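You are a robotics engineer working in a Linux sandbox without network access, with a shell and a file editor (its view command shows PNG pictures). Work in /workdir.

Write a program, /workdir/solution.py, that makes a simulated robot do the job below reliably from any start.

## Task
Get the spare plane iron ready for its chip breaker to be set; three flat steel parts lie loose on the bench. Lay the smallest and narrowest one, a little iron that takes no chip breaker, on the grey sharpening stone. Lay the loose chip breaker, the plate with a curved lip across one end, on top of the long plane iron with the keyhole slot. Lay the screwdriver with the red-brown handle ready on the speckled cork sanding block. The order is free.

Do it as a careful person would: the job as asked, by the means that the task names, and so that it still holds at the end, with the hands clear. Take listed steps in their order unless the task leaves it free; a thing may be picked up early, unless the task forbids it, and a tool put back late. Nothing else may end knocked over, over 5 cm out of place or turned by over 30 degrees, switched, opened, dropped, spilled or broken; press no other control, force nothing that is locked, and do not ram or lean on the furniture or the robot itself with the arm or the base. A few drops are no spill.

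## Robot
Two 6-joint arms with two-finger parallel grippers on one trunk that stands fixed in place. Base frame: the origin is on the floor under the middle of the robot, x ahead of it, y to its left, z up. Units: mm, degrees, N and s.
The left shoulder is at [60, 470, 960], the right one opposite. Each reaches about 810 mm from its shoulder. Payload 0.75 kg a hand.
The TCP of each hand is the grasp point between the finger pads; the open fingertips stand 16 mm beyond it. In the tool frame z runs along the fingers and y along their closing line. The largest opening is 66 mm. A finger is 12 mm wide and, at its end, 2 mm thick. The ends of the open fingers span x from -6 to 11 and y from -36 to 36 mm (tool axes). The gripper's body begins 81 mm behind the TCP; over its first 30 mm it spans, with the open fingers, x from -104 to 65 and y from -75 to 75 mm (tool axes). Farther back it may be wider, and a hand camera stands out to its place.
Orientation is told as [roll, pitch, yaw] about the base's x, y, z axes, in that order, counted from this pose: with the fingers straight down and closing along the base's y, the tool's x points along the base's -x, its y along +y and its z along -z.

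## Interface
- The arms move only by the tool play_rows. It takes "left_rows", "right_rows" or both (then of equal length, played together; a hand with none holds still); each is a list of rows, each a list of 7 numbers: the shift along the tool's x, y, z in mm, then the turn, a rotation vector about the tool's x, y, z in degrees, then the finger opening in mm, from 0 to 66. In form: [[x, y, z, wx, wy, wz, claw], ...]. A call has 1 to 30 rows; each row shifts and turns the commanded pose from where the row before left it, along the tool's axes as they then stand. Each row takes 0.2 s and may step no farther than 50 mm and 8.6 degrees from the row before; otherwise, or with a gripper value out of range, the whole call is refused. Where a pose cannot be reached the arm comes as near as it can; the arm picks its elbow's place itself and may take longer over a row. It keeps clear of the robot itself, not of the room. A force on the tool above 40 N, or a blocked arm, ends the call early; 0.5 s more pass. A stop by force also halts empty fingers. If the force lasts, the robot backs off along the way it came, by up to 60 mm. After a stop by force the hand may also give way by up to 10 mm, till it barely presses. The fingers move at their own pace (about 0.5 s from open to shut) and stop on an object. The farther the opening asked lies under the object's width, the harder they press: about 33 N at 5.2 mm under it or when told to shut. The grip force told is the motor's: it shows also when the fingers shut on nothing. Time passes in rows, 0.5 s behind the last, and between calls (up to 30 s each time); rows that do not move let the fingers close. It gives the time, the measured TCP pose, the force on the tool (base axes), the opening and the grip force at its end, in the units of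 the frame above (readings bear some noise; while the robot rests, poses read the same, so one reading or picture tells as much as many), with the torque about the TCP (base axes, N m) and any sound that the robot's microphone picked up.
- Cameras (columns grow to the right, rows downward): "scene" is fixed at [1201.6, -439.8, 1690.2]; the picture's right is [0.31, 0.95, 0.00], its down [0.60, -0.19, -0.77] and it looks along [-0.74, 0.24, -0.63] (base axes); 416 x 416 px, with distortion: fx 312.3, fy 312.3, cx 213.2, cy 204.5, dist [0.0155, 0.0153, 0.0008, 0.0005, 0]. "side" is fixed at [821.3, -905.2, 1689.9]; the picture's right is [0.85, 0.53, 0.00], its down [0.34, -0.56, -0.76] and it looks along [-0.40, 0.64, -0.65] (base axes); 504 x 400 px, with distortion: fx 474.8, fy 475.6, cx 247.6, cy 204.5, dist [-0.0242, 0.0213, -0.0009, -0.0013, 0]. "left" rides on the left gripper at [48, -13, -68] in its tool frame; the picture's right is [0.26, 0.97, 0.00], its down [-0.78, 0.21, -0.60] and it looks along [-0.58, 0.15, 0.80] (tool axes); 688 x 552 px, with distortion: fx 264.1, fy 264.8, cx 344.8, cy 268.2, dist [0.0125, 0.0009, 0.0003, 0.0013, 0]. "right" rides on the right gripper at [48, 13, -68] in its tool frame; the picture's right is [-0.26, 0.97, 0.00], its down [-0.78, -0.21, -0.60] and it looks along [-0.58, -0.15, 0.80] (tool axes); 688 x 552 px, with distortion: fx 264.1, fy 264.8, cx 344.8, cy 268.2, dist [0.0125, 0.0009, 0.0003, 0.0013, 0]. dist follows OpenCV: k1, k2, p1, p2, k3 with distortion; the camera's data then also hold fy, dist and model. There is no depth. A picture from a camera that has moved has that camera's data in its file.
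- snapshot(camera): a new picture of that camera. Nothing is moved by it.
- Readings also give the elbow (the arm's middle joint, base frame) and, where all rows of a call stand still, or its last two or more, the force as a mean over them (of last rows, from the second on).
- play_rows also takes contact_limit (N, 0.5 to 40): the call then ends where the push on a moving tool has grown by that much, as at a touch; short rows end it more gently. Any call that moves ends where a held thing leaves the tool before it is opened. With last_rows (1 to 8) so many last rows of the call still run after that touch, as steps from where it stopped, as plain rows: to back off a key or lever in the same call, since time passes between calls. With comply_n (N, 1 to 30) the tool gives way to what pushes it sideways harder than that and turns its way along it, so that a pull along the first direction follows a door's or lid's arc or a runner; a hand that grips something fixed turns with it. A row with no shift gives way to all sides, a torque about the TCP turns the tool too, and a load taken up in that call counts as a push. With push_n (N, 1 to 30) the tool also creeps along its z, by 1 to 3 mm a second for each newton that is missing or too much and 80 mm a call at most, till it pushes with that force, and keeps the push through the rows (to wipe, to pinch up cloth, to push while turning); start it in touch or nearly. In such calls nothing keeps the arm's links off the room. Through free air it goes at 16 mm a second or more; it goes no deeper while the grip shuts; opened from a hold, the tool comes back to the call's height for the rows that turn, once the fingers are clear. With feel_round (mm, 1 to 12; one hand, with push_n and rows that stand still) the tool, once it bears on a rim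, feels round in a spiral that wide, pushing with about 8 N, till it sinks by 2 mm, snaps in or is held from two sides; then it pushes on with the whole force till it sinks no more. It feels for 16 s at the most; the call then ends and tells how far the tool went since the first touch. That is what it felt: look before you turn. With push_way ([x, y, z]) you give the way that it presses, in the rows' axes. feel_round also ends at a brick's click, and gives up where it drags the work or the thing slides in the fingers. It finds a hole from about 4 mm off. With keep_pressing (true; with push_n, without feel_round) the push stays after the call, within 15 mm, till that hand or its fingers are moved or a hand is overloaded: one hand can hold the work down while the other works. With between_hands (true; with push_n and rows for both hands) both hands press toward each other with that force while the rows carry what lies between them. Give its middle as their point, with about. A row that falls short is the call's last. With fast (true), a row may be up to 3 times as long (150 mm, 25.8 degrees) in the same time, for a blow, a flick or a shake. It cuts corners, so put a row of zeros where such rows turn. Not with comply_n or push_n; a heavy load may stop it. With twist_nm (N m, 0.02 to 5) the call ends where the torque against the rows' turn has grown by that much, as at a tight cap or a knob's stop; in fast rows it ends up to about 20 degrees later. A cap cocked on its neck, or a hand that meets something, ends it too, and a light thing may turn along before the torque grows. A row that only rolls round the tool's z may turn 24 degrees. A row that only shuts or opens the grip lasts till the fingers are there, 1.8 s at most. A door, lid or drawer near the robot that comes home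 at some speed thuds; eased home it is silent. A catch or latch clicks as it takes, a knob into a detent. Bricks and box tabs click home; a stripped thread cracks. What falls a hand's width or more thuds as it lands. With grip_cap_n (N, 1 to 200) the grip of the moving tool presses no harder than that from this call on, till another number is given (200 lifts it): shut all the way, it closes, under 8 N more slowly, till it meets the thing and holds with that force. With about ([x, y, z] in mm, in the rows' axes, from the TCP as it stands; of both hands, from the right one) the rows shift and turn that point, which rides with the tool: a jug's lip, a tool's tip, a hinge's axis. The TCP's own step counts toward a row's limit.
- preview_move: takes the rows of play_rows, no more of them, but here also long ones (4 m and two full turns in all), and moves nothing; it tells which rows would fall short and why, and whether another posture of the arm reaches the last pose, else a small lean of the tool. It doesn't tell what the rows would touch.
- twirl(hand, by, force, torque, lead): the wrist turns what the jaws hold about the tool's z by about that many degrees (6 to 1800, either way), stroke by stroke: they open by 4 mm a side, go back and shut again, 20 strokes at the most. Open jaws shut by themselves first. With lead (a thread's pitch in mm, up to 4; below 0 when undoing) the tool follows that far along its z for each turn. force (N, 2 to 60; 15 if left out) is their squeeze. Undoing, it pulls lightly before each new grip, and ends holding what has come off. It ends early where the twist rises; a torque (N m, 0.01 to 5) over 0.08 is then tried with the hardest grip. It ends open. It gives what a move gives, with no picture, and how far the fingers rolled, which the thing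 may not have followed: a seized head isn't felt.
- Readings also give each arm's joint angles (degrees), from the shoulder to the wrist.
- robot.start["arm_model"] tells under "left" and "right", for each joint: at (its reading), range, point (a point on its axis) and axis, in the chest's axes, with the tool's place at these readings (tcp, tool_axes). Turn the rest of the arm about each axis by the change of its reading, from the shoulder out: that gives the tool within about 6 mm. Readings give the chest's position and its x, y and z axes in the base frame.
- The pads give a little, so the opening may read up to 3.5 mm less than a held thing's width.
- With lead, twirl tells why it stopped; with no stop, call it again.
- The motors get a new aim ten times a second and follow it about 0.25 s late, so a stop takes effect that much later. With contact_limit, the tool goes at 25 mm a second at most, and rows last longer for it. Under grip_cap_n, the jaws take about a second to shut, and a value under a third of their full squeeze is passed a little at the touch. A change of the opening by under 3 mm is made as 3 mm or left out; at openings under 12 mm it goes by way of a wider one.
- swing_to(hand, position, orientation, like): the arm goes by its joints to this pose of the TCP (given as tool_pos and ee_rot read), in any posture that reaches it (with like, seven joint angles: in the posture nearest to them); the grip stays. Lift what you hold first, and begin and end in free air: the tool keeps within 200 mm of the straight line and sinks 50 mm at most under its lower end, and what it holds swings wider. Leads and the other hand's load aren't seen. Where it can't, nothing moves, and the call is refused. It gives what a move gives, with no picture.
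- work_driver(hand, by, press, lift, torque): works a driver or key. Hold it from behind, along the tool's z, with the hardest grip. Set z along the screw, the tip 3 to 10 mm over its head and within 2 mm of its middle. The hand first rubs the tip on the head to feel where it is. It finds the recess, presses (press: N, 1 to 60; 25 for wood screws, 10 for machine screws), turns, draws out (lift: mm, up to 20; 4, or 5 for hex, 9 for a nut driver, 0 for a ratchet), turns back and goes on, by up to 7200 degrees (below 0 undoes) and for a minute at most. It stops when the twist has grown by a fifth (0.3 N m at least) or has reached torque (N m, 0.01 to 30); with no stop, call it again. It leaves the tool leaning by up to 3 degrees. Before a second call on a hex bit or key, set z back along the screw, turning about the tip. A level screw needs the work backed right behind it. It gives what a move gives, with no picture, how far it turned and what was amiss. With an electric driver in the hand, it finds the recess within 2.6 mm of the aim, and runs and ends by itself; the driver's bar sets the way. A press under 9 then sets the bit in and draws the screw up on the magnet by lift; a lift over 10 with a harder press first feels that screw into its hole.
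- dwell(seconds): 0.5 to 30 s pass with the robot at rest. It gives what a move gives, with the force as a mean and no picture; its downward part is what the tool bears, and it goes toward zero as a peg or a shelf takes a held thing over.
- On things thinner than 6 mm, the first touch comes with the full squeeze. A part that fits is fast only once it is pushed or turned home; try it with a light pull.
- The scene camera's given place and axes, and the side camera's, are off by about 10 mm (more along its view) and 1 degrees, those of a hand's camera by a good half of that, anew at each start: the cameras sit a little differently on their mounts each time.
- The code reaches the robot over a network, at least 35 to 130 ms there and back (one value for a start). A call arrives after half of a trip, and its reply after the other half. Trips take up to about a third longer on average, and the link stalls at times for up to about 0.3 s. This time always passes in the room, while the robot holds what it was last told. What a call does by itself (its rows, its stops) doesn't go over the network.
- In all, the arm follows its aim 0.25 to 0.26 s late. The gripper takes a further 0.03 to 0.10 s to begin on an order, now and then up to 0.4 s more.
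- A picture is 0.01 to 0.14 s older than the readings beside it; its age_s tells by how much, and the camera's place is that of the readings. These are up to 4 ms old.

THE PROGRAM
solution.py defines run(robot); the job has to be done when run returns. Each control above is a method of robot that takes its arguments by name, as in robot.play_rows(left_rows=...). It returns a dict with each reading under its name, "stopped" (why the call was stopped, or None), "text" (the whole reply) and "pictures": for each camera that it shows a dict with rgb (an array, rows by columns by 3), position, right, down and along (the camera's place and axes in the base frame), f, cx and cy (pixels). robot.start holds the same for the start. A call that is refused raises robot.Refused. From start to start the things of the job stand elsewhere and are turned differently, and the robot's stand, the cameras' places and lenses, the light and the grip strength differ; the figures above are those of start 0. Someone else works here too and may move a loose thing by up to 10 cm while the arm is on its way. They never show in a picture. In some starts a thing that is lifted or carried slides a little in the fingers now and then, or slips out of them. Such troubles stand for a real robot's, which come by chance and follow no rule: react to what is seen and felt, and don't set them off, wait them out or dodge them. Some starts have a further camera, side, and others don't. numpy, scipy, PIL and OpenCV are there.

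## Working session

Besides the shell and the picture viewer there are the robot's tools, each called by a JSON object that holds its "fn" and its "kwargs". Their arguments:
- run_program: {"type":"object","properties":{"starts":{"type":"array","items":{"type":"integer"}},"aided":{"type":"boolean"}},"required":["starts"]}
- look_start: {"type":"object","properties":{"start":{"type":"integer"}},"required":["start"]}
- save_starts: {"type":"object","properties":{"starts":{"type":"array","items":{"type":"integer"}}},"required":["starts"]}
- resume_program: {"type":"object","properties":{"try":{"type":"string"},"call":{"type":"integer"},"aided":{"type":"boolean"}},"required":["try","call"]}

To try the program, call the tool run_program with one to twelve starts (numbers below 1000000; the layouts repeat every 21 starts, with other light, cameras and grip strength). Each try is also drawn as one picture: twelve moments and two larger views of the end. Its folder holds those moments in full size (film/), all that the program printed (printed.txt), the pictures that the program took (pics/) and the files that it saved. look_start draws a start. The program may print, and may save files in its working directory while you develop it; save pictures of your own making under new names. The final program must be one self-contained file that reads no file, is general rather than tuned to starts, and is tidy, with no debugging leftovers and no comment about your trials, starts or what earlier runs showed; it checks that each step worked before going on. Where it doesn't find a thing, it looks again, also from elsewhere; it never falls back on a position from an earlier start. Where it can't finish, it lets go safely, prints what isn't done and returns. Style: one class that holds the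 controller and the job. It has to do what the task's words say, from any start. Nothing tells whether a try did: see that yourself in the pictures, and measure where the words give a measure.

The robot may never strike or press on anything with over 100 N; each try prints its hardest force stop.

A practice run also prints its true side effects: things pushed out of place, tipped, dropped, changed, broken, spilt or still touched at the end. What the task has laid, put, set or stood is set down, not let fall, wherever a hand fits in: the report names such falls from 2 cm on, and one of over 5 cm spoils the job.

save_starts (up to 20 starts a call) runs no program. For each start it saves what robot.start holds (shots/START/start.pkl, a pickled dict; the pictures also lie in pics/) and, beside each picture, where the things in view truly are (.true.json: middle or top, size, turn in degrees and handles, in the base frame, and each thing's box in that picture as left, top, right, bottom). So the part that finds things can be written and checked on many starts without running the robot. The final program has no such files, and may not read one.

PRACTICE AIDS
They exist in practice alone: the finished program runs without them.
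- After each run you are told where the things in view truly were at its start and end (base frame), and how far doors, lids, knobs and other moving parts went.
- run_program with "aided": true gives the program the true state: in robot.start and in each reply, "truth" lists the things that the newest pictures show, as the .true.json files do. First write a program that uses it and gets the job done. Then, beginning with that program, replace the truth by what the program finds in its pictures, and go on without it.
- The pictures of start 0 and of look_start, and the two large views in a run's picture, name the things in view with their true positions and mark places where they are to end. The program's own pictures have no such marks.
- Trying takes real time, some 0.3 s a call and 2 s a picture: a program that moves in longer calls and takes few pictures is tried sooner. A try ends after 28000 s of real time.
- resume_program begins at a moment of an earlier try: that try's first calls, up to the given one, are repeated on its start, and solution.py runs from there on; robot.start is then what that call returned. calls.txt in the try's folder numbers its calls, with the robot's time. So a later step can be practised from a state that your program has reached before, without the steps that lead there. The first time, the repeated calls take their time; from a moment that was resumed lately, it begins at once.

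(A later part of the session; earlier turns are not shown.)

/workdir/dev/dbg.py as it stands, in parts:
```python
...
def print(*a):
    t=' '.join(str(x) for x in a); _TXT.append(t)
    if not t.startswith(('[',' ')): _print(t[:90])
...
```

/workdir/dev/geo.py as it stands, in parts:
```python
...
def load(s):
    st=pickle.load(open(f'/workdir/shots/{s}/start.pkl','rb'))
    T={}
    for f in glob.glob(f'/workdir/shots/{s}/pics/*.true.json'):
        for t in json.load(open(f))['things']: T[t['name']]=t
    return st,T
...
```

{"fn": "run_program", "kwargs": {"starts": [210,211,212,213,214,215,216,217,218,219,220], "aided": false}}

```text
start 210: the program ran to its end; ended at 184 s after 129 calls; force stops 0; side effects: none; picture: runs/025_start210/film.png
truly, at the start (base frame, mm): block plane iron middle [514.0, -26.0, 881.0], turned -71.0 degrees; diamond sharpening stone middle [540.0, -220.0, 893.0], turned 90.0 degrees; spare chip breaker middle [440.0, 123.0, 888.0], turned 0.0 degrees; spare iron middle [504.0, -82.0, 883.0], turned -63.0 degrees; chip breaker screwdriver middle [651.0, 264.0, 890.0], turned 88.0 degrees; sanding block middle [538.0, 89.0, 895.0], turned -171.0 degrees; spare chip breaker screw middle [440.0, 142.0, 883.0], turned to 179.9 degrees (shut 0.0, open 180.0); beeswax block middle [560.0, 400.0, 891.0], turned 70.0 degrees; smoothing plane lateral lever middle [515.0, -465.0, 985.0], turned to 0.0 degrees (shut -24.0, open 24.0)
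truly, at the end (base frame, mm): block plane iron middle [522.0, -210.0, 907.0], turned -90.0 degrees; diamond sharpening stone middle [540.0, -220.0, 893.0], turned 90.0 degrees; spare chip breaker middle [496.0, -87.0, 891.0], turned -64.0 degrees; spare iron middle [504.0, -82.0, 881.0], turned -63.0 degrees; chip breaker screwdriver middle [554.0, 91.0, 920.0], turned 89.0 degrees; sanding block middle [538.0, 89.0, 895.0], turned -171.0 degrees; smoothing plane cam lever middle [512.0, -488.0, 988.0], turned to -0.0 degrees (shut 0.0, open 95.0); smoothing plane iron middle [508.0, -509.0, 950.0], turned -8.0 degrees; smoothing plane lever cap middle [505.0, -535.0, 939.0], turned -8.0 degrees; smoothing plane middle [507.0, -516.0, 942.0], turned -8.0 degrees; smoothing plane depth wheel middle [510.0, -496.0, 914.0], turned to 60.0 degrees (shut -120.0, open 240.0); smoothing plane chip breaker middle [505.0, -533.0, 932.0], turned -8.0 degrees; jack plane cam lever middle [613.0, -465.0, 988.0], turned to -0.0 degrees (shut 0.0, open 95.0); beeswax block middle [560.0, 400.0, 891.0], turned 70.0 degrees; jack plane iron middle [609.0, -485.0, 950.0], turned -9.0 degrees; jack plane lever cap middle [605.0, -511.0, 939.0], turned -9.0 degrees
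truly, parts that move: spare chip breaker screw turns from 0 (shut) to 180 (open) degrees: 179.9 at the start, 178.8 to 179.9 on the way, 179.5 at the end; smoothing plane lateral lever turns from -24 (shut) to 24 (open) degrees: 0 at the start, 0 to 0 on the way, 0 at the end; smoothing plane cam lever turns from 0 (shut) to 95 (open) degrees: -0 at the start, -0 to -0 on the way, -0 at the end; jack plane cam lever turns from 0 (shut) to 95 (open) degrees: -0 at the start, -0 to -0 on the way, -0 at the end; jack plane lateral lever turns from -24 (shut) to 24 (open) degrees: 0 at the start, 0 to 0 on the way, 0 at the end; jack plane depth wheel turns from -120 (shut) to 240 (open) degrees: 60 at the start, 60 to 60 on the way, 60 at the end; smoothing plane depth wheel turns from -120 (shut) to 240 (open) degrees: 60 at the start, 60 to 60 on the way, 60 at the end; short jack plane cam lever turns from 0 (shut) to 95 (open) degrees: -0 at the start, -0 to -0 on the way, -0 at the end
done

start 211: the program ran to its end; ended at 195 s after 140 calls; force stops 2, the hardest at 40 N; side effects: none; picture: runs/025_start211/film.png
truly, at the start (base frame, mm): block plane iron middle [499.0, -17.0, 881.0], turned -89.0 degrees; diamond sharpening stone middle [540.0, -220.0, 893.0], turned 90.0 degrees; spare chip breaker middle [440.0, 123.0, 888.0], turned 0.0 degrees; spare iron middle [504.0, -82.0, 881.0], turned -63.0 degrees; chip breaker screwdriver middle [519.0, 298.0, 890.0], turned 109.0 degrees; sanding block middle [584.0, 78.0, 895.0], turned 167.0 degrees; spare chip breaker screw middle [440.0, 142.0, 883.0], turned to 179.9 degrees (shut 0.0, open 180.0); beeswax block middle [560.0, 400.0, 891.0], turned 70.0 degrees; smoothing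 plane lateral lever middle [515.0, -465.0, 985.0], turned to 0.0 degrees (shut -24.0, open 24.0)
truly, at the end (base frame, mm): block plane iron middle [539.0, -220.0, 907.0], turned -90.0 degrees; diamond sharpening stone middle [540.0, -220.0, 893.0], turned 90.0 degrees; spare chip breaker middle [497.0, -86.0, 891.0], turned -64.0 degrees; spare iron middle [504.0, -82.0, 881.0], turned -63.0 degrees; chip breaker screwdriver middle [600.0, 78.0, 920.0], turned 68.0 degrees; sanding block middle [584.0, 78.0, 895.0], turned 167.0 degrees; smoothing plane lateral lever middle [515.0, -465.0, 985.0], turned to 0.0 degrees (shut -24.0, open 24.0); smoothing plane cam lever middle [512.0, -488.0, 988.0], turned to -0.0 degrees (shut 0.0, open 95.0); smoothing plane iron middle [508.0, -509.0, 950.0], turned -8.0 degrees; smoothing plane lever cap middle [505.0, -535.0, 939.0], turned -8.0 degrees; smoothing plane middle [507.0, -516.0, 942.0], turned -8.0 degrees; smoothing plane depth wheel middle [510.0, -496.0, 914.0], turned to 60.0 degrees (shut -120.0, open 240.0); smoothing plane chip breaker middle [505.0, -533.0, 932.0], turned -8.0 degrees; jack plane cam lever middle [613.0, -465.0, 988.0], turned to -0.0 degrees (shut 0.0, open 95.0); beeswax block middle [560.0, 400.0, 891.0], turned 70.0 degrees; jack plane iron middle [609.0, -485.0, 950.0], turned -9.0 degrees
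truly, parts that move: spare chip breaker screw turns from 0 (shut) to 180 (open) degrees: 179.9 at the start, 176.3 to 179.9 on the way, 176.4 at the end; smoothing plane lateral lever turns from -24 (shut) to 24 (open) degrees: 0 at the start, 0 to 0 on the way, 0 at the end; smoothing plane cam lever turns from 0 (shut) to 95 (open) degrees: -0 at the start, -0 to -0 on the way, -0 at the end; jack plane cam lever turns from 0 (shut) to 95 (open) degrees: -0 at the start, -0 to -0 on the way, -0 at the end; smoothing plane depth wheel turns from -120 (shut) to 240 (open) degrees: 60 at the start, 60 to 60 on the way, 60 at the end; jack plane lateral lever turns from -24 (shut) to 24 (open) degrees: 0 at the start, 0 to 0 on the way, 0 at the end; jack plane depth wheel turns from -120 (shut) to 240 (open) degrees: 60 at the start, 60 to 60 on the way, 60 at the end; short jack plane cam lever turns from 0 (shut) to 95 (open) degrees: -0 at the start, -0 to -0 on the way, -0 at the end
transfer failed: it has moved
transfer failed: it isn't in the fingers
done

start 212: the program ran to its end; ended at 193 s after 135 calls; force stops 0; side effects: none; picture: runs/025_start212/film.png
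truly, at the start (base frame, mm): block plane iron middle [507.0, 119.0, 881.0], turned -2.0 degrees; diamond sharpening stone middle [511.0, -216.0, 893.0], turned -84.0 degrees; spare chip breaker middle [440.0, 123.0, 888.0], turned 0.0 degrees; spare iron middle [504.0, -82.0, 881.0], turned -63.0 degrees; chip breaker screwdriver middle [447.0, 284.0, 890.0], turned -179.0 degrees; sanding block middle [617.0, 125.0, 895.0], turned 168.0 degrees; spare chip breaker screw middle [440.0, 142.0, 883.0], turned to 179.9 degrees (shut 0.0, open 180.0); beeswax block middle [560.0, 400.0, 891.0], turned 70.0 degrees
truly, at the end (base frame, mm): block plane iron middle [511.0, -210.0, 907.0], turned -84.0 degrees; diamond sharpening stone middle [511.0, -216.0, 893.0], turned -84.0 degrees; spare chip breaker middle [497.0, -86.0, 891.0], turned -62.0 degrees; spare iron middle [505.0, -84.0, 881.0], turned -62.0 degrees; chip breaker screwdriver middle [633.0, 125.0, 920.0], turned 68.0 degrees; sanding block middle [616.0, 124.0, 895.0], turned 168.0 degrees; smoothing plane lateral lever middle [515.0, -465.0, 985.0], turned to 0.0 degrees (shut -24.0, open 24.0); smoothing plane cam lever middle [512.0, -488.0, 988.0], turned to -0.0 degrees (shut 0.0, open 95.0); smoothing plane iron middle [508.0, -509.0, 950.0], turned -8.0 degrees; smoothing plane lever cap middle [505.0, -535.0, 939.0], turned -8.0 degrees; smoothing plane middle [507.0, -516.0, 942.0], turned -8.0 degrees; smoothing plane depth wheel middle [510.0, -496.0, 914.0], turned to 60.0 degrees (shut -120.0, open 240.0); smoothing plane chip breaker middle [505.0, -533.0, 932.0], turned -8.0 degrees; jack plane cam lever middle [613.0, -465.0, 988.0], turned to -0.0 degrees (shut 0.0, open 95.0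); jack plane lateral lever middle [616.0, -442.0, 986.0], turned to 0.0 degrees (shut -24.0, open 24.0); beeswax block middle [560.0, 400.0, 891.0], turned 70.0 degrees
truly, parts that move: spare chip breaker screw turns from 0 (shut) to 180 (open) degrees: 179.9 at the start, 179.7 to 180 on the way, 179.7 at the end; smoothing plane lateral lever turns from -24 (shut) to 24 (open) degrees: 0 at the start, 0 to 0 on the way, 0 at the end; smoothing plane cam lever turns from 0 (shut) to 95 (open) degrees: -0 at the start, -0 to -0 on the way, -0 at the end; smoothing plane depth wheel turns from -120 (shut) to 240 (open) degrees: 60 at the start, 60 to 60 on the way, 60 at the end; jack plane cam lever turns from 0 (shut) to 95 (open) degrees: -0 at the start, -0 to -0 on the way, -0 at the end; jack plane lateral lever turns from -24 (shut) to 24 (open) degrees: 0 at the start, 0 to 0 on the way, 0 at the end; jack plane depth wheel turns from -120 (shut) to 240 (open) degrees: 60 at the start, 60 to 60 on the way, 60 at the end; short jack plane depth wheel turns from -120 (shut) to 240 (open) degrees: 60 at the start, 60 to 60 on the way, 60 at the end
done

start 213: the program ran to its end; ended at 188 s after 118 calls; force stops 0; side effects: none; picture: runs/025_start213/film.png
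truly, at the start (base frame, mm): block plane iron middle [473.0, -13.0, 881.0], turned 161.0 degrees; diamond sharpening stone middle [598.0, -221.0, 893.0], turned -89.0 degrees; spare chip breaker middle [440.0, 123.0, 888.0], turned 0.0 degrees; spare iron middle [504.0, -82.0, 881.0], turned -63.0 degrees; chip breaker screwdriver middle [421.0, 274.0, 890.0], turned -56.0 degrees; sanding block middle [601.0, 100.0, 895.0], turned -144.0 degrees; smoothing plane lateral lever middle [515.0, -465.0, 985.0], turned to 0.0 degrees (shut -24.0, open 24.0)
truly, at the end (base frame, mm): block plane iron middle [597.0, -214.0, 907.0], turned 90.0 degrees; diamond sharpening stone middle [598.0, -221.0, 893.0], turned -89.0 degrees; spare chip breaker middle [499.0, -85.0, 891.0], turned -64.0 degrees; spare iron middle [504.0, -82.0, 881.0], turned -63.0 degrees; chip breaker screwdriver middle [607.0, 86.0, 920.0], turned 86.0 degrees; sanding block middle [601.0, 100.0, 895.0], turned -144.0 degrees; smoothing plane cam lever middle [512.0, -488.0, 988.0], turned to -0.0 degrees (shut 0.0, open 95.0); smoothing plane iron middle [508.0, -509.0, 950.0], turned -8.0 degrees; smoothing plane lever cap middle [505.0, -535.0, 939.0], turned -8.0 degrees; smoothing plane middle [507.0, -516.0, 942.0], turned -8.0 degrees; smoothing plane depth wheel middle [510.0, -496.0, 914.0], turned to 60.0 degrees (shut -120.0, open 240.0); smoothing plane chip breaker middle [505.0, -533.0, 932.0], turned -8.0 degrees; jack plane cam lever middle [613.0, -465.0, 988.0], turned to -0.0 degrees (shut 0.0, open 95.0); beeswax block middle [560.0, 400.0, 891.0], turned 70.0 degrees; jack plane iron middle [609.0, -485.0, 950.0], turned -9.0 degrees; jack plane lever cap middle [605.0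, -511.0, 939.0], turned -9.0 degrees
truly, parts that move: smoothing plane lateral lever turns from -24 (shut) to 24 (open) degrees: 0 at the start, 0 to 0 on the way, 0 at the end; smoothing plane cam lever turns from 0 (shut) to 95 (open) degrees: -0 at the start, -0 to -0 on the way, -0 at the end; smoothing plane depth wheel turns from -120 (shut) to 240 (open) degrees: 60 at the start, 60 to 60 on the way, 60 at the end; jack plane cam lever turns from 0 (shut) to 95 (open) degrees: -0 at the start, -0 to -0 on the way, -0 at the end; jack plane lateral lever turns from -24 (shut) to 24 (open) degrees: 0 at the start, 0 to 0 on the way, 0 at the end; spare chip breaker screw turns from 0 (shut) to 180 (open) degrees: 179.9 at the start, 178.4 to 179.9 on the way, 178.7 at the end; jack plane depth wheel turns from -120 (shut) to 240 (open) degrees: 60 at the start, 60 to 60 on the way, 60 at the end; short jack plane depth wheel turns from -120 (shut) to 240 (open) degrees: 60 at the start, 60 to 60 on the way, 60 at the end
done

start 214: the program ran to its end; ended at 194 s after 133 calls; force stops 0; side effects: none; picture: runs/025_start214/film.png
truly, at the start (base frame, mm): block plane iron middle [490.0, -2.0, 881.0], turned -53.0 degrees; diamond sharpening stone middle [540.0, -220.0, 893.0], turned 90.0 degrees; spare chip breaker middle [440.0, 123.0, 888.0], turned 0.0 degrees; spare iron middle [504.0, -82.0, 881.0], turned -63.0 degrees; chip breaker screwdriver middle [422.0, 312.0, 890.0], turned 51.0 degrees; sanding block middle [550.0, 138.0, 895.0], turned -176.0 degrees; spare chip breaker screw middle [440.0, 142.0, 883.0], turned to 179.9 degrees (shut 0.0, open 180.0); beeswax block middle [560.0, 400.0, 891.0],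 turned 70.0 degrees
truly, at the end (base frame, mm): block plane iron middle [539.0, -213.0, 907.0], turned -91.0 degrees; diamond sharpening stone middle [540.0, -220.0, 893.0], turned 90.0 degrees; spare chip breaker middle [496.0, -85.0, 891.0], turned -63.0 degrees; spare iron middle [504.0, -82.0, 881.0], turned -63.0 degrees; chip breaker screwdriver middle [554.0, 148.0, 920.0], turned 84.0 degrees; sanding block middle [550.0, 138.0, 895.0], turned -176.0 degrees; smoothing plane lateral lever middle [515.0, -465.0, 985.0], turned to 0.0 degrees (shut -24.0, open 24.0); smoothing plane cam lever middle [512.0, -488.0, 988.0], turned to -0.0 degrees (shut 0.0, open 95.0); smoothing plane iron middle [508.0, -509.0, 950.0], turned -8.0 degrees; smoothing plane lever cap middle [505.0, -535.0, 939.0], turned -8.0 degrees; smoothing plane middle [507.0, -516.0, 942.0], turned -8.0 degrees; smoothing plane depth wheel middle [510.0, -496.0, 914.0], turned to 60.0 degrees (shut -120.0, open 240.0); smoothing plane chip breaker middle [505.0, -533.0, 932.0], turned -8.0 degrees; jack plane cam lever middle [613.0, -465.0, 988.0], turned to -0.0 degrees (shut 0.0, open 95.0); beeswax block middle [560.0, 400.0, 891.0], turned 70.0 degrees; jack plane iron middle [609.0, -485.0, 950.0], turned -9.0 degrees
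truly, parts that move: spare chip breaker screw turns from 0 (shut) to 180 (open) degrees: 179.9 at the start, 178.2 to 179.9 on the way, 178.5 at the end; smoothing plane lateral lever turns from -24 (shut) to 24 (open) degrees: 0 at the start, 0 to 0 on the way, 0 at the end; smoothing plane cam lever turns from 0 (shut) to 95 (open) degrees: -0 at the start, -0 to -0 on the way, -0 at the end; smoothing plane depth wheel turns from -120 (shut) to 240 (open) degrees: 60 at the start, 60 to 60 on the way, 60 at the end; jack plane cam lever turns from 0 (shut) to 95 (open) degrees: -0 at the start, -0 to -0 on the way, -0 at the end; jack plane lateral lever turns from -24 (shut) to 24 (open) degrees: 0 at the start, 0 to 0 on the way, 0 at the end; jack plane depth wheel turns from -120 (shut) to 240 (open) degrees: 60 at the start, 60 to 60 on the way, 60 at the end; short jack plane cam lever turns from 0 (shut) to 95 (open) degrees: -0 at the start, -0 to -0 on the way, -0 at the end
done

start 215: the program ran to its end; ended at 173 s after 123 calls; force stops 0; side effects: none; picture: runs/025_start215/film.png
truly, at the start (base frame, mm): block plane iron middle [434.0, -74.0, 881.0], turned -13.0 degrees; diamond sharpening stone middle [518.0, -266.0, 893.0], turned -83.0 degrees; spare chip breaker middle [440.0, 73.0, 888.0], turned 0.0 degrees; spare iron middle [504.0, -132.0, 881.0], turned -63.0 degrees; chip breaker screwdriver middle [405.0, 277.0, 890.0], turned 51.0 degrees; sanding block middle [626.0, 109.0, 895.0], turned 0.0 degrees; spare chip breaker screw middle [440.0, 92.0, 883.0], turned to 179.9 degrees (shut 0.0, open 180.0); beeswax block middle [560.0, 350.0, 891.0], turned 70.0 degrees
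truly, at the end (base frame, mm): block plane iron middle [520.0, -266.0, 907.0], turned -84.0 degrees; diamond sharpening stone middle [518.0, -266.0, 893.0], turned -83.0 degrees; spare chip breaker middle [498.0, -133.0, 890.0], turned -65.0 degrees; spare iron middle [504.0, -130.0, 881.0], turned -65.0 degrees; chip breaker screwdriver middle [639.0, 116.0, 920.0], turned 80.0 degrees; sanding block middle [626.0, 109.0, 895.0], turned 0.0 degrees; smoothing plane lateral lever middle [515.0, -515.0, 985.0], turned to 0.0 degrees (shut -24.0, open 24.0); smoothing plane cam lever middle [512.0, -538.0, 988.0], turned to -0.0 degrees (shut 0.0, open 95.0); smoothing plane iron middle [508.0, -559.0, 950.0], turned -8.0 degrees; smoothing plane depth wheel middle [510.0, -546.0, 914.0], turned to 60.0 degrees (shut -120.0, open 240.0); smoothing plane middle [507.0, -566.0, 942.0], turned -8.0 degrees; smoothing plane lever cap middle [505.0, -585.0, 939.0], turned -8.0 degrees; smoothing plane chip breaker middle [505.0, -583.0, 932.0], turned -8.0 degrees; jack plane cam lever middle [613.0, -515.0, 988.0], turned to -0.0 degrees (shut 0.0, open 95.0); beeswax block middle [560.0, 350.0, 891.0], turned 70.0 degrees; jack plane iron middle [609.0, -535.0, 950.0], turned -9.0 degrees
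truly, parts that move: spare chip breaker screw turns from 0 (shut) to 180 (open) degrees: 179.9 at the start, 179.9 to 180 on the way, 180 at the end; smoothing plane lateral lever turns from -24 (shut) to 24 (open) degrees: 0 at the start, 0 to 0 on the way, 0 at the end; jack plane lateral lever turns from -24 (shut) to 24 (open) degrees: 0 at the start, 0 to 0 on the way, 0 at the end; jack plane cam lever turns from 0 (shut) to 95 (open) degrees: -0 at the start, -0 to -0 on the way, -0 at the end; jack plane depth wheel turns from -120 (shut) to 240 (open) degrees: 60 at the start, 60 to 60 on the way, 60 at the end; smoothing plane cam lever turns from 0 (shut) to 95 (open) degrees: -0 at the start, -0 to -0 on the way, -0 at the end; smoothing plane depth wheel turns from -120 (shut) to 240 (open) degrees: 60 at the start, 60 to 60 on the way, 60 at the end; short jack plane depth wheel turns from -120 (shut) to 240 (open) degrees: 60 at the start, 60 to 60 on the way, 60 at the end
transfer failed: stopped in row 4 (right hand): the held thing left the tool
done

start 216: the program ran to its end; ended at 150 s after 105 calls; force stops 0; side effects: none; picture: runs/025_start216/film.png
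truly, at the start (base frame, mm): block plane iron middle [481.0, -13.0, 881.0], turned -105.0 degrees; diamond sharpening stone middle [522.0, -223.0, 893.0], turned 84.0 degrees; spare chip breaker middle [440.0, 123.0, 888.0], turned 0.0 degrees; spare iron middle [504.0, -82.0, 881.0], turned -63.0 degrees; chip breaker screwdriver middle [392.0, 306.0, 890.0], turned 108.0 degrees; sanding block middle [553.0, 158.0, 895.0], turned -61.0 degrees; spare chip breaker screw middle [440.0, 142.0, 883.0], turned to 179.9 degrees (shut 0.0, open 180.0); beeswax block middle [560.0, 400.0, 891.0], turned 70.0 degrees; smoothing plane lateral lever middle [515.0, -465.0, 985.0], turned to 0.0 degrees (shut -24.0, open 24.0); smoothing plane cam lever middle [512.0, -488.0, 988.0], turned to -0.0 degrees (shut 0.0, open 95.0); smoothing plane depth wheel middle [510.0, -496.0, 914.0], turned to 60.0 degrees (shut -120.0, open 240.0); smoothing plane iron middle [508.0, -509.0, 950.0], turned -8.0 degrees; smoothing plane middle [507.0, -516.0, 942.0], turned -8.0 degrees; jack plane cam lever middle [613.0, -465.0, 988.0], turned to -0.0 degrees (shut 0.0, open 95.0); smoothing plane lever cap middle [505.0, -535.0, 939.0], turned -8.0 degrees
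truly, at the end (base frame, mm): block plane iron middle [516.0, -215.0, 907.0], turned -97.0 degrees; diamond sharpening stone middle [522.0, -223.0, 893.0], turned 83.0 degrees; spare chip breaker middle [493.0, -84.0, 891.0], turned -63.0 degrees; spare iron middle [505.0, -82.0, 881.0], turned -63.0 degrees; chip breaker screwdriver middle [559.0, 146.0, 920.0], turned 38.0 degrees; sanding block middle [553.0, 158.0, 895.0], turned -61.0 degrees; smoothing plane lateral lever middle [515.0, -465.0, 985.0], turned to 0.0 degrees (shut -24.0, open 24.0); smoothing plane cam lever middle [512.0, -488.0, 988.0], turned to -0.0 degrees (shut 0.0, open 95.0); smoothing plane iron middle [508.0, -509.0, 950.0], turned -8.0 degrees; smoothing plane lever cap middle [505.0, -535.0, 939.0], turned -8.0 degrees; smoothing plane middle [507.0, -516.0, 942.0], turned -8.0 degrees; smoothing plane depth wheel middle [510.0, -496.0, 914.0], turned to 60.0 degrees (shut -120.0, open 240.0); smoothing plane chip breaker middle [505.0, -533.0, 932.0], turned -8.0 degrees; jack plane cam lever middle [613.0, -465.0, 988.0], turned to -0.0 degrees (shut 0.0, open 95.0); beeswax block middle [560.0, 400.0, 891.0], turned 70.0 degrees; jack plane iron middle [609.0, -485.0, 950.0], turned -9.0 degrees
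truly, parts that move: spare chip breaker screw turns from 0 (shut) to 180 (open) degrees: 179.9 at the start, 179.9 to 180 on the way, 179.9 at the end; smoothing plane lateral lever turns from -24 (shut) to 24 (open) degrees: 0 at the start, 0 to 0 on the way, 0 at the end; smoothing plane cam lever turns from 0 (shut) to 95 (open) degrees: -0 at the start, -0 to -0 on the way, -0 at the end; smoothing plane depth wheel turns from -120 (shut) to 240 (open) degrees: 60 at the start, 60 to 60 on the way, 60 at the end; jack plane cam lever turns from 0 (shut) to 95 (open) degrees: -0 at the start, -0 to -0 on the way, -0 at the end; jack plane lateral lever turns from -24 (shut) to 24 (open) degrees: 0 at the start, 0 to 0 on the way, 0 at the end; short jack plane depth wheel turns from -120 (shut) to 240 (open) degrees: 60 at the start, 60 to 60 on the way, 60 at the end; short jack plane cam lever turns from 0 (shut) to 95 (open) degrees: -0 at the start, -0 to -0 on the way, -0 at the end
transfer failed: it has moved
done

start 217: the program ran to its end; ended at 113 s after 80 calls; force stops 0; side effects: none; picture: runs/025_start217/film.png
truly, at the start (base frame, mm): block plane iron middle [545.0, -34.0, 881.0], turned -48.0 degrees; diamond sharpening stone middle [540.0, -270.0, 893.0], turned 90.0 degrees; spare chip breaker middle [440.0, 73.0, 888.0], turned 0.0 degrees; spare iron middle [504.0, -132.0, 881.0], turned -63.0 degrees; chip breaker screwdriver middle [457.0, 343.0, 890.0], turned 150.0 degrees; sanding block middle [558.0, 107.0, 895.0], turned -55.0 degrees; spare chip breaker screw middle [440.0, 92.0, 883.0], turned to 179.9 degrees (shut 0.0, open 180.0); smoothing plane lever cap middle [505.0, -585.0, 939.0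], turned -8.0 degrees; smoothing plane chip breaker middle [505.0, -583.0, 932.0], turned -8.0 degrees; smoothing plane iron middle [508.0, -559.0, 950.0], turned -8.0 degrees; smoothing plane cam lever middle [512.0, -538.0, 988.0], turned to -0.0 degrees (shut 0.0, open 95.0); poplar batten middle [549.0, -686.0, 884.0], turned -7.0 degrees; smoothing plane middle [507.0, -566.0, 942.0], turned -8.0 degrees; smoothing plane lateral lever middle [515.0, -515.0, 985.0], turned to 0.0 degrees (shut -24.0, open 24.0); smoothing plane depth wheel middle [510.0, -546.0, 914.0], turned to 60.0 degrees (shut -120.0, open 240.0); jack plane lever cap middle [605.0, -561.0, 939.0], turned -9.0 degrees
truly, at the end (base frame, mm): block plane iron middle [540.0, -269.0, 907.0], turned -90.0 degrees; diamond sharpening stone middle [540.0, -270.0, 893.0], turned 90.0 degrees; spare chip breaker middle [497.0, -136.0, 890.0], turned -64.0 degrees; spare iron middle [504.0, -132.0, 881.0], turned -63.0 degrees; chip breaker screwdriver middle [566.0, 96.0, 920.0], turned 46.0 degrees; sanding block middle [558.0, 107.0, 895.0], turned -54.0 degrees; smoothing plane lateral lever middle [515.0, -515.0, 985.0], turned to 0.0 degrees (shut -24.0, open 24.0); smoothing plane cam lever middle [512.0, -538.0, 988.0], turned to -0.0 degrees (shut 0.0, open 95.0); smoothing plane iron middle [508.0, -559.0, 950.0], turned -8.0 degrees; smoothing plane depth wheel middle [510.0, -546.0, 914.0], turned to 60.0 degrees (shut -120.0, open 240.0); smoothing plane middle [507.0, -566.0, 942.0], turned -8.0 degrees; smoothing plane lever cap middle [505.0, -585.0, 939.0], turned -8.0 degrees; smoothing plane chip breaker middle [505.0, -583.0, 932.0], turned -8.0 degrees; jack plane lateral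 lever middle [616.0, -492.0, 986.0], turned to 0.0 degrees (shut -24.0, open 24.0); jack plane cam lever middle [613.0, -515.0, 988.0], turned to -0.0 degrees (shut 0.0, open 95.0); beeswax block middle [560.0, 350.0, 891.0], turned 70.0 degrees
truly, parts that move: spare chip breaker screw turns from 0 (shut) to 180 (open) degrees: 179.9 at the start, 179.9 to 180 on the way, 180 at the end; smoothing plane cam lever turns from 0 (shut) to 95 (open) degrees: -0 at the start, -0 to -0 on the way, -0 at the end; smoothing plane lateral lever turns from -24 (shut) to 24 (open) degrees: 0 at the start, 0 to 0 on the way, 0 at the end; smoothing plane depth wheel turns from -120 (shut) to 240 (open) degrees: 60 at the start, 60 to 60 on the way, 60 at the end; jack plane lateral lever turns from -24 (shut) to 24 (open) degrees: 0 at the start, 0 to 0 on the way, 0 at the end; jack plane cam lever turns from 0 (shut) to 95 (open) degrees: -0 at the start, -0 to -0 on the way, -0 at the end; short jack plane cam lever turns from 0 (shut) to 95 (open) degrees: -0 at the start, -0 to -0 on the way, -0 at the end; short jack plane depth wheel turns from -120 (shut) to 240 (open) degrees: 60 at the start, 60 to 60 on the way, 60 at the end
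done

start 218: the program ran to its end; ended at 219 s after 151 calls; force stops 0; side effects: none; picture: runs/025_start218/film.png
truly, at the start (base frame, mm): block plane iron middle [401.0, -7.0, 881.0], turned 112.0 degrees; diamond sharpening stone middle [507.0, -146.0, 893.0], turned 89.0 degrees; spare chip breaker middle [390.0, 173.0, 888.0], turned 0.0 degrees; spare iron middle [454.0, -32.0, 883.0], turned -63.0 degrees; chip breaker screwdriver middle [352.0, 358.0, 890.0], turned 0.0 degrees; sanding block middle [542.0, 239.0, 895.0], turned 46.0 degrees; spare chip breaker screw middle [390.0, 192.0, 883.0], turned to 179.9 degrees (shut 0.0, open 180.0); beeswax block middle [510.0, 450.0, 891.0], turned 70.0 degrees; smoothing plane lateral lever middle [465.0, -415.0, 985.0], turned to 0.0 degrees (shut -24.0, open 24.0); smoothing plane cam lever middle [462.0, -438.0, 988.0], turned to -0.0 degrees (shut 0.0, open 95.0); short jack plane cam lever middle [756.0, 304.0, 985.0], turned to -0.0 degrees (shut 0.0, open 95.0); short jack plane lateral lever middle [757.0, 327.0, 983.0], turned to 0.0 degrees (shut -24.0, open 24.0); short jack plane iron middle [755.0, 285.0, 946.0], turned -2.0 degrees; short jack plane lever cap middle [754.0, 259.0, 935.0], turned -2.0 degrees; short jack plane chip breaker middle [754.0, 261.0, 927.0], turned -2.0 degrees; jack plane lateral lever middle [566.0, -392.0, 986.0], turned to 0.0 degrees (shut -24.0, open 24.0)
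truly, at the end (base frame, mm): block plane iron middle [507.0, -141.0, 907.0], turned 89.0 degrees; diamond sharpening stone middle [507.0, -146.0, 893.0], turned 89.0 degrees; spare chip breaker middle [445.0, -33.0, 891.0], turned -63.0 degrees; spare iron middle [454.0, -32.0, 881.0], turned -63.0 degrees; chip breaker screwdriver middle [547.0, 248.0, 920.0], turned 136.0 degrees; sanding block middle [542.0, 239.0, 895.0], turned 46.0 degrees; smoothing plane cam lever middle [462.0, -438.0, 988.0], turned to -0.0 degrees (shut 0.0, open 95.0); smoothing plane lateral lever middle [465.0, -415.0, 985.0], turned to 0.0 degrees (shut -24.0, open 24.0); smoothing plane iron middle [458.0, -459.0, 950.0], turned -8.0 degrees; smoothing plane lever cap middle [455.0, -485.0, 939.0], turned -8.0 degrees; smoothing plane chip breaker middle [455.0, -483.0, 932.0], turned -8.0 degrees; smoothing plane middle [457.0, -466.0, 942.0], turned -8.0 degrees; smoothing plane depth wheel middle [460.0, -446.0, 914.0], turned to 60.0 degrees (shut -120.0, open 240.0); jack plane cam lever middle [563.0, -415.0, 988.0], turned to -0.0 degrees (shut 0.0, open 95.0); jack plane lateral lever middle [566.0, -392.0, 986.0], turned to 0.0 degrees (shut -24.0, open 24.0); jack plane iron middle [559.0, -435.0, 950.0], turned -9.0 degrees
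truly, parts that move: spare chip breaker screw turns from 0 (shut) to 180 (open) degrees: 179.9 at the start, 179.3 to 179.9 on the way, 179.4 at the end; smoothing plane lateral lever turns from -24 (shut) to 24 (open) degrees: 0 at the start, 0 to 0 on the way, 0 at the end; smoothing plane cam lever turns from 0 (shut) to 95 (open) degrees: -0 at the start, -0 to -0 on the way, -0 at the end; short jack plane cam lever turns from 0 (shut) to 95 (open) degrees: -0 at the start, -0 to -0 on the way, -0 at the end; short jack plane lateral lever turns from -24 (shut) to 24 (open) degrees: 0 at the start, 0 to 0 on the way, 0 at the end; jack plane lateral lever turns from -24 (shut) to 24 (open) degrees: 0 at the start, 0 to 0 on the way, 0 at the end; smoothing plane depth wheel turns from -120 (shut) to 240 (open) degrees: 60 at the start, 60 to 60 on the way, 60 at the end; jack plane cam lever turns from 0 (shut) to 95 (open) degrees: -0 at the start, -0 to -0 on the way, -0 at the end
transfer failed: stopped in row 12 (left hand): the held thing left the tool
done

start 219: the program ran to its end; ended at 203 s after 141 calls; force stops 0; side effects: none; picture: runs/025_start219/film.png
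truly, at the start (base frame, mm): block plane iron middle [511.0, 39.0, 881.0], turned -117.0 degrees; diamond sharpening stone middle [609.0, -159.0, 893.0], turned -87.0 degrees; spare chip breaker middle [490.0, 173.0, 888.0], turned 0.0 degrees; spare iron middle [554.0, -32.0, 881.0], turned -63.0 degrees; chip breaker screwdriver middle [487.0, 450.0, 890.0], turned 165.0 degrees; sanding block middle [650.0, 238.0, 895.0], turned 17.0 degrees; smoothing plane lever cap middle [555.0, -485.0, 939.0], turned -8.0 degrees; smoothing plane chip breaker middle [555.0, -483.0, 932.0], turned -8.0 degrees; poplar batten middle [599.0, -586.0, 884.0], turned -7.0 degrees; smoothing plane iron middle [558.0, -459.0, 950.0], turned -8.0 degrees; beeswax block middle [610.0, 450.0, 891.0], turned 70.0 degrees; smoothing plane cam lever middle [562.0, -438.0, 988.0], turned to -0.0 degrees (shut 0.0, open 95.0); smoothing plane middle [557.0, -466.0, 942.0], turned -8.0 degrees; smoothing plane depth wheel middle [560.0, -446.0, 914.0], turned to 60.0 degrees (shut -120.0, open 240.0); smoothing plane lateral lever middle [565.0, -415.0, 985.0], turned to 0.0 degrees (shut -24.0, open 24.0); jack plane lever cap middle [655.0, -461.0, 939.0], turned -9.0 degrees
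truly, at the end (base frame, mm): block plane iron middle [602.0, -157.0, 907.0], turned 93.0 degrees; diamond sharpening stone middle [609.0, -159.0, 893.0], turned -87.0 degrees; spare chip breaker middle [545.0, -35.0, 891.0], turned -64.0 degrees; spare iron middle [554.0, -32.0, 881.0], turned -63.0 degrees; chip breaker screwdriver middle [661.0, 244.0, 920.0], turned 98.0 degrees; sanding block middle [650.0, 238.0, 895.0], turned 17.0 degrees; smoothing plane cam lever middle [562.0, -438.0, 988.0], turned to -0.0 degrees (shut 0.0, open 95.0); smoothing plane lateral lever middle [565.0, -415.0, 985.0], turned to 0.0 degrees (shut -24.0, open 24.0); smoothing plane iron middle [558.0, -459.0, 950.0], turned -8.0 degrees; smoothing plane lever cap middle [555.0, -485.0, 939.0], turned -8.0 degrees; smoothing plane chip breaker middle [555.0, -483.0, 932.0], turned -8.0 degrees; smoothing plane middle [557.0, -466.0, 942.0], turned -8.0 degrees; smoothing plane depth wheel middle [560.0, -446.0, 914.0], turned to 60.0 degrees (shut -120.0, open 240.0); jack plane cam lever middle [663.0, -415.0, 988.0], turned to -0.0 degrees (shut 0.0, open 95.0); jack plane lateral lever middle [666.0, -392.0, 986.0], turned to 0.0 degrees (shut -24.0, open 24.0); beeswax block middle [610.0, 450.0, 891.0], turned 70.0 degrees
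truly, parts that move: smoothing plane cam lever turns from 0 (shut) to 95 (open) degrees: -0 at the start, -0 to -0 on the way, -0 at the end; smoothing plane depth wheel turns from -120 (shut) to 240 (open) degrees: 60 at the start, 60 to 60 on the way, 60 at the end; smoothing plane lateral lever turns from -24 (shut) to 24 (open) degrees: 0 at the start, 0 to 0 on the way, 0 at the end; jack plane cam lever turns from 0 (shut) to 95 (open) degrees: -0 at the start, -0 to -0 on the way, -0 at the end; jack plane lateral lever turns from -24 (shut) to 24 (open) degrees: 0 at the start, 0 to 0 on the way, 0 at the end; spare chip breaker screw turns from 0 (shut) to 180 (open) degrees: 179.9 at the start, 179.1 to 180 on the way, 179.1 at the end; jack plane depth wheel turns from -120 (shut) to 240 (open) degrees: 60 at the start, 60 to 60 on the way, 60 at the end; short jack plane depth wheel turns from -120 (shut) to 240 (open) degrees: 60 at the start, 60 to 60 on the way, 60 at the end
transfer failed: stopped in row 6 (left hand): the held thing left the tool
done

start 220: the program ran to its end; ended at 128 s after 90 calls; force stops 0; side effects: none; picture: runs/025_start220/film.png
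truly, at the start (base frame, mm): block plane iron middle [499.0, -67.0, 881.0], turned -89.0 degrees; diamond sharpening stone middle [509.0, -256.0, 893.0], turned 85.0 degrees; spare chip breaker middle [440.0, 73.0, 888.0], turned 0.0 degrees; spare iron middle [504.0, -132.0, 881.0], turned -63.0 degrees; chip breaker screwdriver middle [361.0, 248.0, 890.0], turned 12.0 degrees; sanding block middle [554.0, 27.0, 895.0], turned -21.0 degrees; spare chip breaker screw middle [440.0, 92.0, 883.0], turned to 179.9 degrees (shut 0.0, open 180.0); beeswax block middle [560.0, 350.0, 891.0], turned 70.0 degrees
truly, at the end (base frame, mm): block plane iron middle [509.0, -255.0, 907.0], turned -96.0 degrees; diamond sharpening stone middle [509.0, -256.0, 893.0], turned 84.0 degrees; spare chip breaker middle [496.0, -135.0, 890.0], turned -63.0 degrees; spare iron middle [504.0, -132.0, 881.0], turned -63.0 degrees; chip breaker screwdriver middle [568.0, 23.0, 920.0], turned 58.0 degrees; sanding block middle [554.0, 27.0, 895.0], turned -21.0 degrees; smoothing plane lateral lever middle [515.0, -515.0, 985.0], turned to 0.0 degrees (shut -24.0, open 24.0); smoothing plane cam lever middle [512.0, -538.0, 988.0], turned to -0.0 degrees (shut 0.0, open 95.0); smoothing plane iron middle [508.0, -559.0, 950.0], turned -8.0 degrees; smoothing plane depth wheel middle [510.0, -546.0, 914.0], turned to 60.0 degrees (shut -120.0, open 240.0); smoothing plane middle [507.0, -566.0, 942.0], turned -8.0 degrees; smoothing plane lever cap middle [505.0, -585.0, 939.0], turned -8.0 degrees; smoothing plane chip breaker middle [505.0, -583.0, 932.0], turned -8.0 degrees; jack plane cam lever middle [613.0, -515.0, 988.0], turned to -0.0 degrees (shut 0.0, open 95.0); beeswax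 block middle [560.0, 350.0, 891.0], turned 70.0 degrees; jack plane iron middle [609.0, -535.0, 950.0], turned -9.0 degrees
truly, parts that move: spare chip breaker screw turns from 0 (shut) to 180 (open) degrees: 179.9 at the start, 179.9 to 180 on the way, 180 at the end; jack plane lateral lever turns from -24 (shut) to 24 (open) degrees: 0 at the start, 0 to 0 on the way, 0 at the end; jack plane cam lever turns from 0 (shut) to 95 (open) degrees: -0 at the start, -0 to -0 on the way, -0 at the end; jack plane depth wheel turns from -120 (shut) to 240 (open) degrees: 60 at the start, 60 to 60 on the way, 60 at the end; smoothing plane lateral lever turns from -24 (shut) to 24 (open) degrees: 0 at the start, 0 to 0 on the way, 0 at the end; smoothing plane cam lever turns from 0 (shut) to 95 (open) degrees: -0 at the start, -0 to -0 on the way, -0 at the end; smoothing plane depth wheel turns from -120 (shut) to 240 (open) degrees: 60 at the start, 60 to 60 on the way, 60 at the end; short jack plane cam lever turns from 0 (shut) to 95 (open) degrees: -0 at the start, -0 to -0 on the way, -0 at the end
done
```

View /workdir/runs/025_start210/film.png

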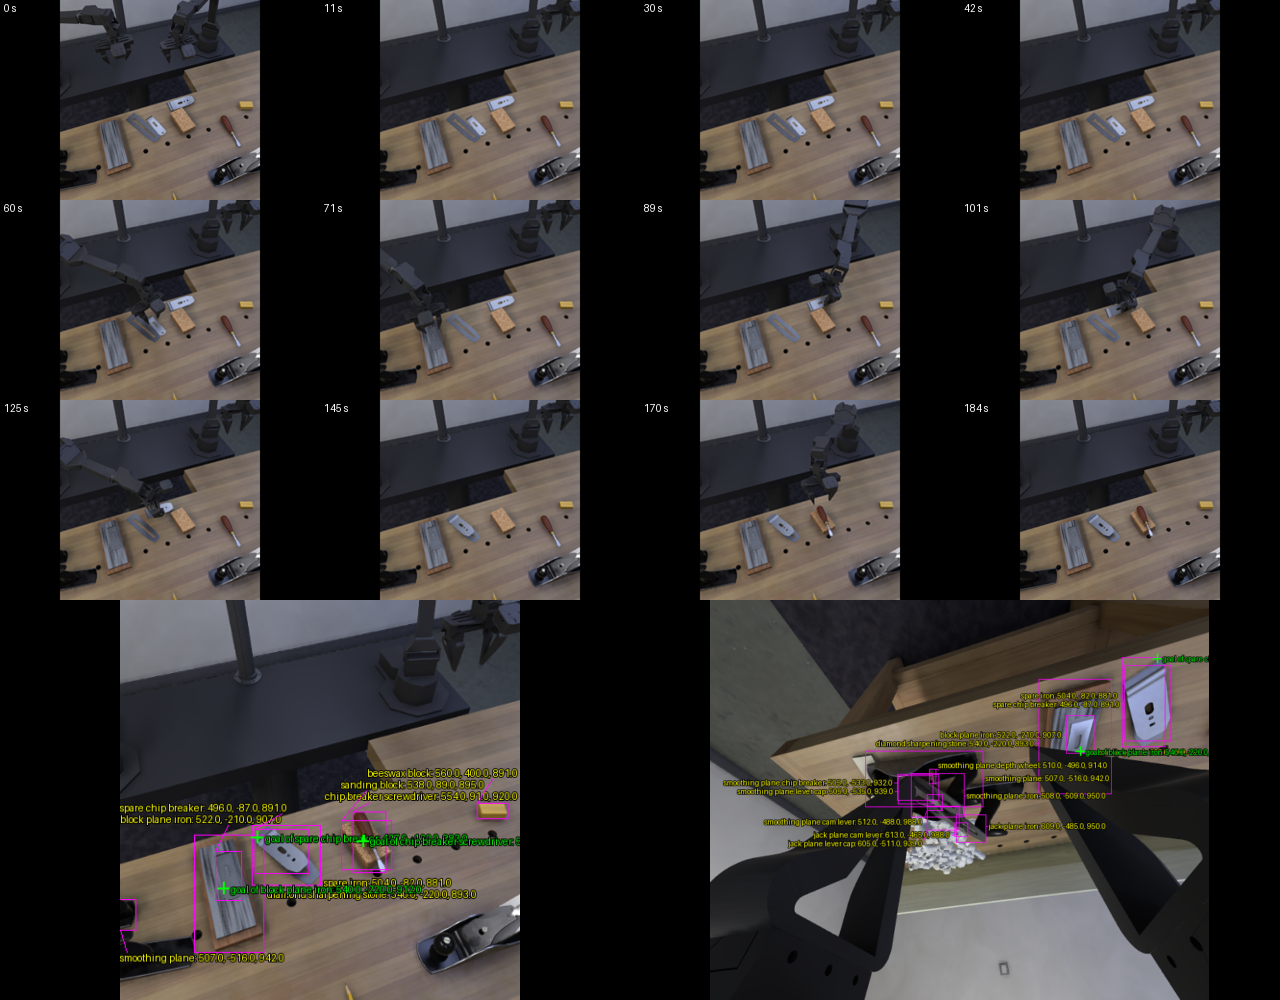

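```bash
cd /workdir && ls runs/025_start210 runs/025_start210/film; ls runs/025_start210/pics | tail -5
```

```text
runs/025_start210:
calls.txt
film
film.png
pics
printed.txt
solution.py

runs/025_start210/film:
00_0s.png
01_11s.png
02_30s.png
03_42s.png
04_60s.png
05_71s.png
06_89s.png
07_101s.png
08_125s.png
09_145s.png
10_170s.png
11_184s.png
148_left.png
151_right.json
151_right.png
153_right.json
153_right.png
```

```bash
cd /workdir && python - <<'E'
from PIL import Image
a=Image.open('runs/025_start210/film.png').crop((120,780,520,960)).resize((1600,720),Image.LANCZOS)
b=Image.open('runs/025_start210/film.png').crop((1000,630,1210,800)).resize((840,680),Image.LANCZOS)
c=Image.new('RGB',(1600,1400)); c.paste(a,(0,0)); c.paste(b,(0,720)); c.save('tmp/m1.png')
E
ls shots/0 shots/0/pics; python - <<'E'
import json,glob
for f in glob.glob('/workdir/shots/0/pics/*scene*.true.json'):
    d=json.load(open(f))
    for t in (d if isinstance(d,list) else d.get('things',d)):
        s=json.dumps(t)
        if 'goal' in s or 'spare' in s: print(s[:400])
E
```

```text
shots/0:
pics
start.pkl

shots/0/pics:
000_left.json
000_left.png
000_left.true.json
000_right.json
000_right.png
000_right.true.json
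000_scene.json
000_scene.png
000_scene.true.json
000_side.json
000_side.png
000_side.true.json
{"name": "spare chip breaker", "centre": [440.0, 123.0, 888.0], "size": [51.0, 128.0, 5.0], "yaw": 0.0, "tilt": 5, "foot_top_z": [880.0, 896.0], "box": [272, 215, 307, 231]}
{"name": "spare iron", "centre": [504.0, -82.0, 883.0], "size": [51.0, 173.0, 2.0], "yaw": -63.0, "tilt": 3, "foot_top_z": [880.0, 885.0], "box": [225, 230, 270, 262]}
{"name": "spare chip breaker screw", "centre": [440.0, 142.0, 883.0], "moves": "turns", "axis": [0.0, 0.09, -1.0], "pivot": [440.0, 141.0, 887.0], "now": 179.9, "shut_open": [0.0, 180.0]}
```

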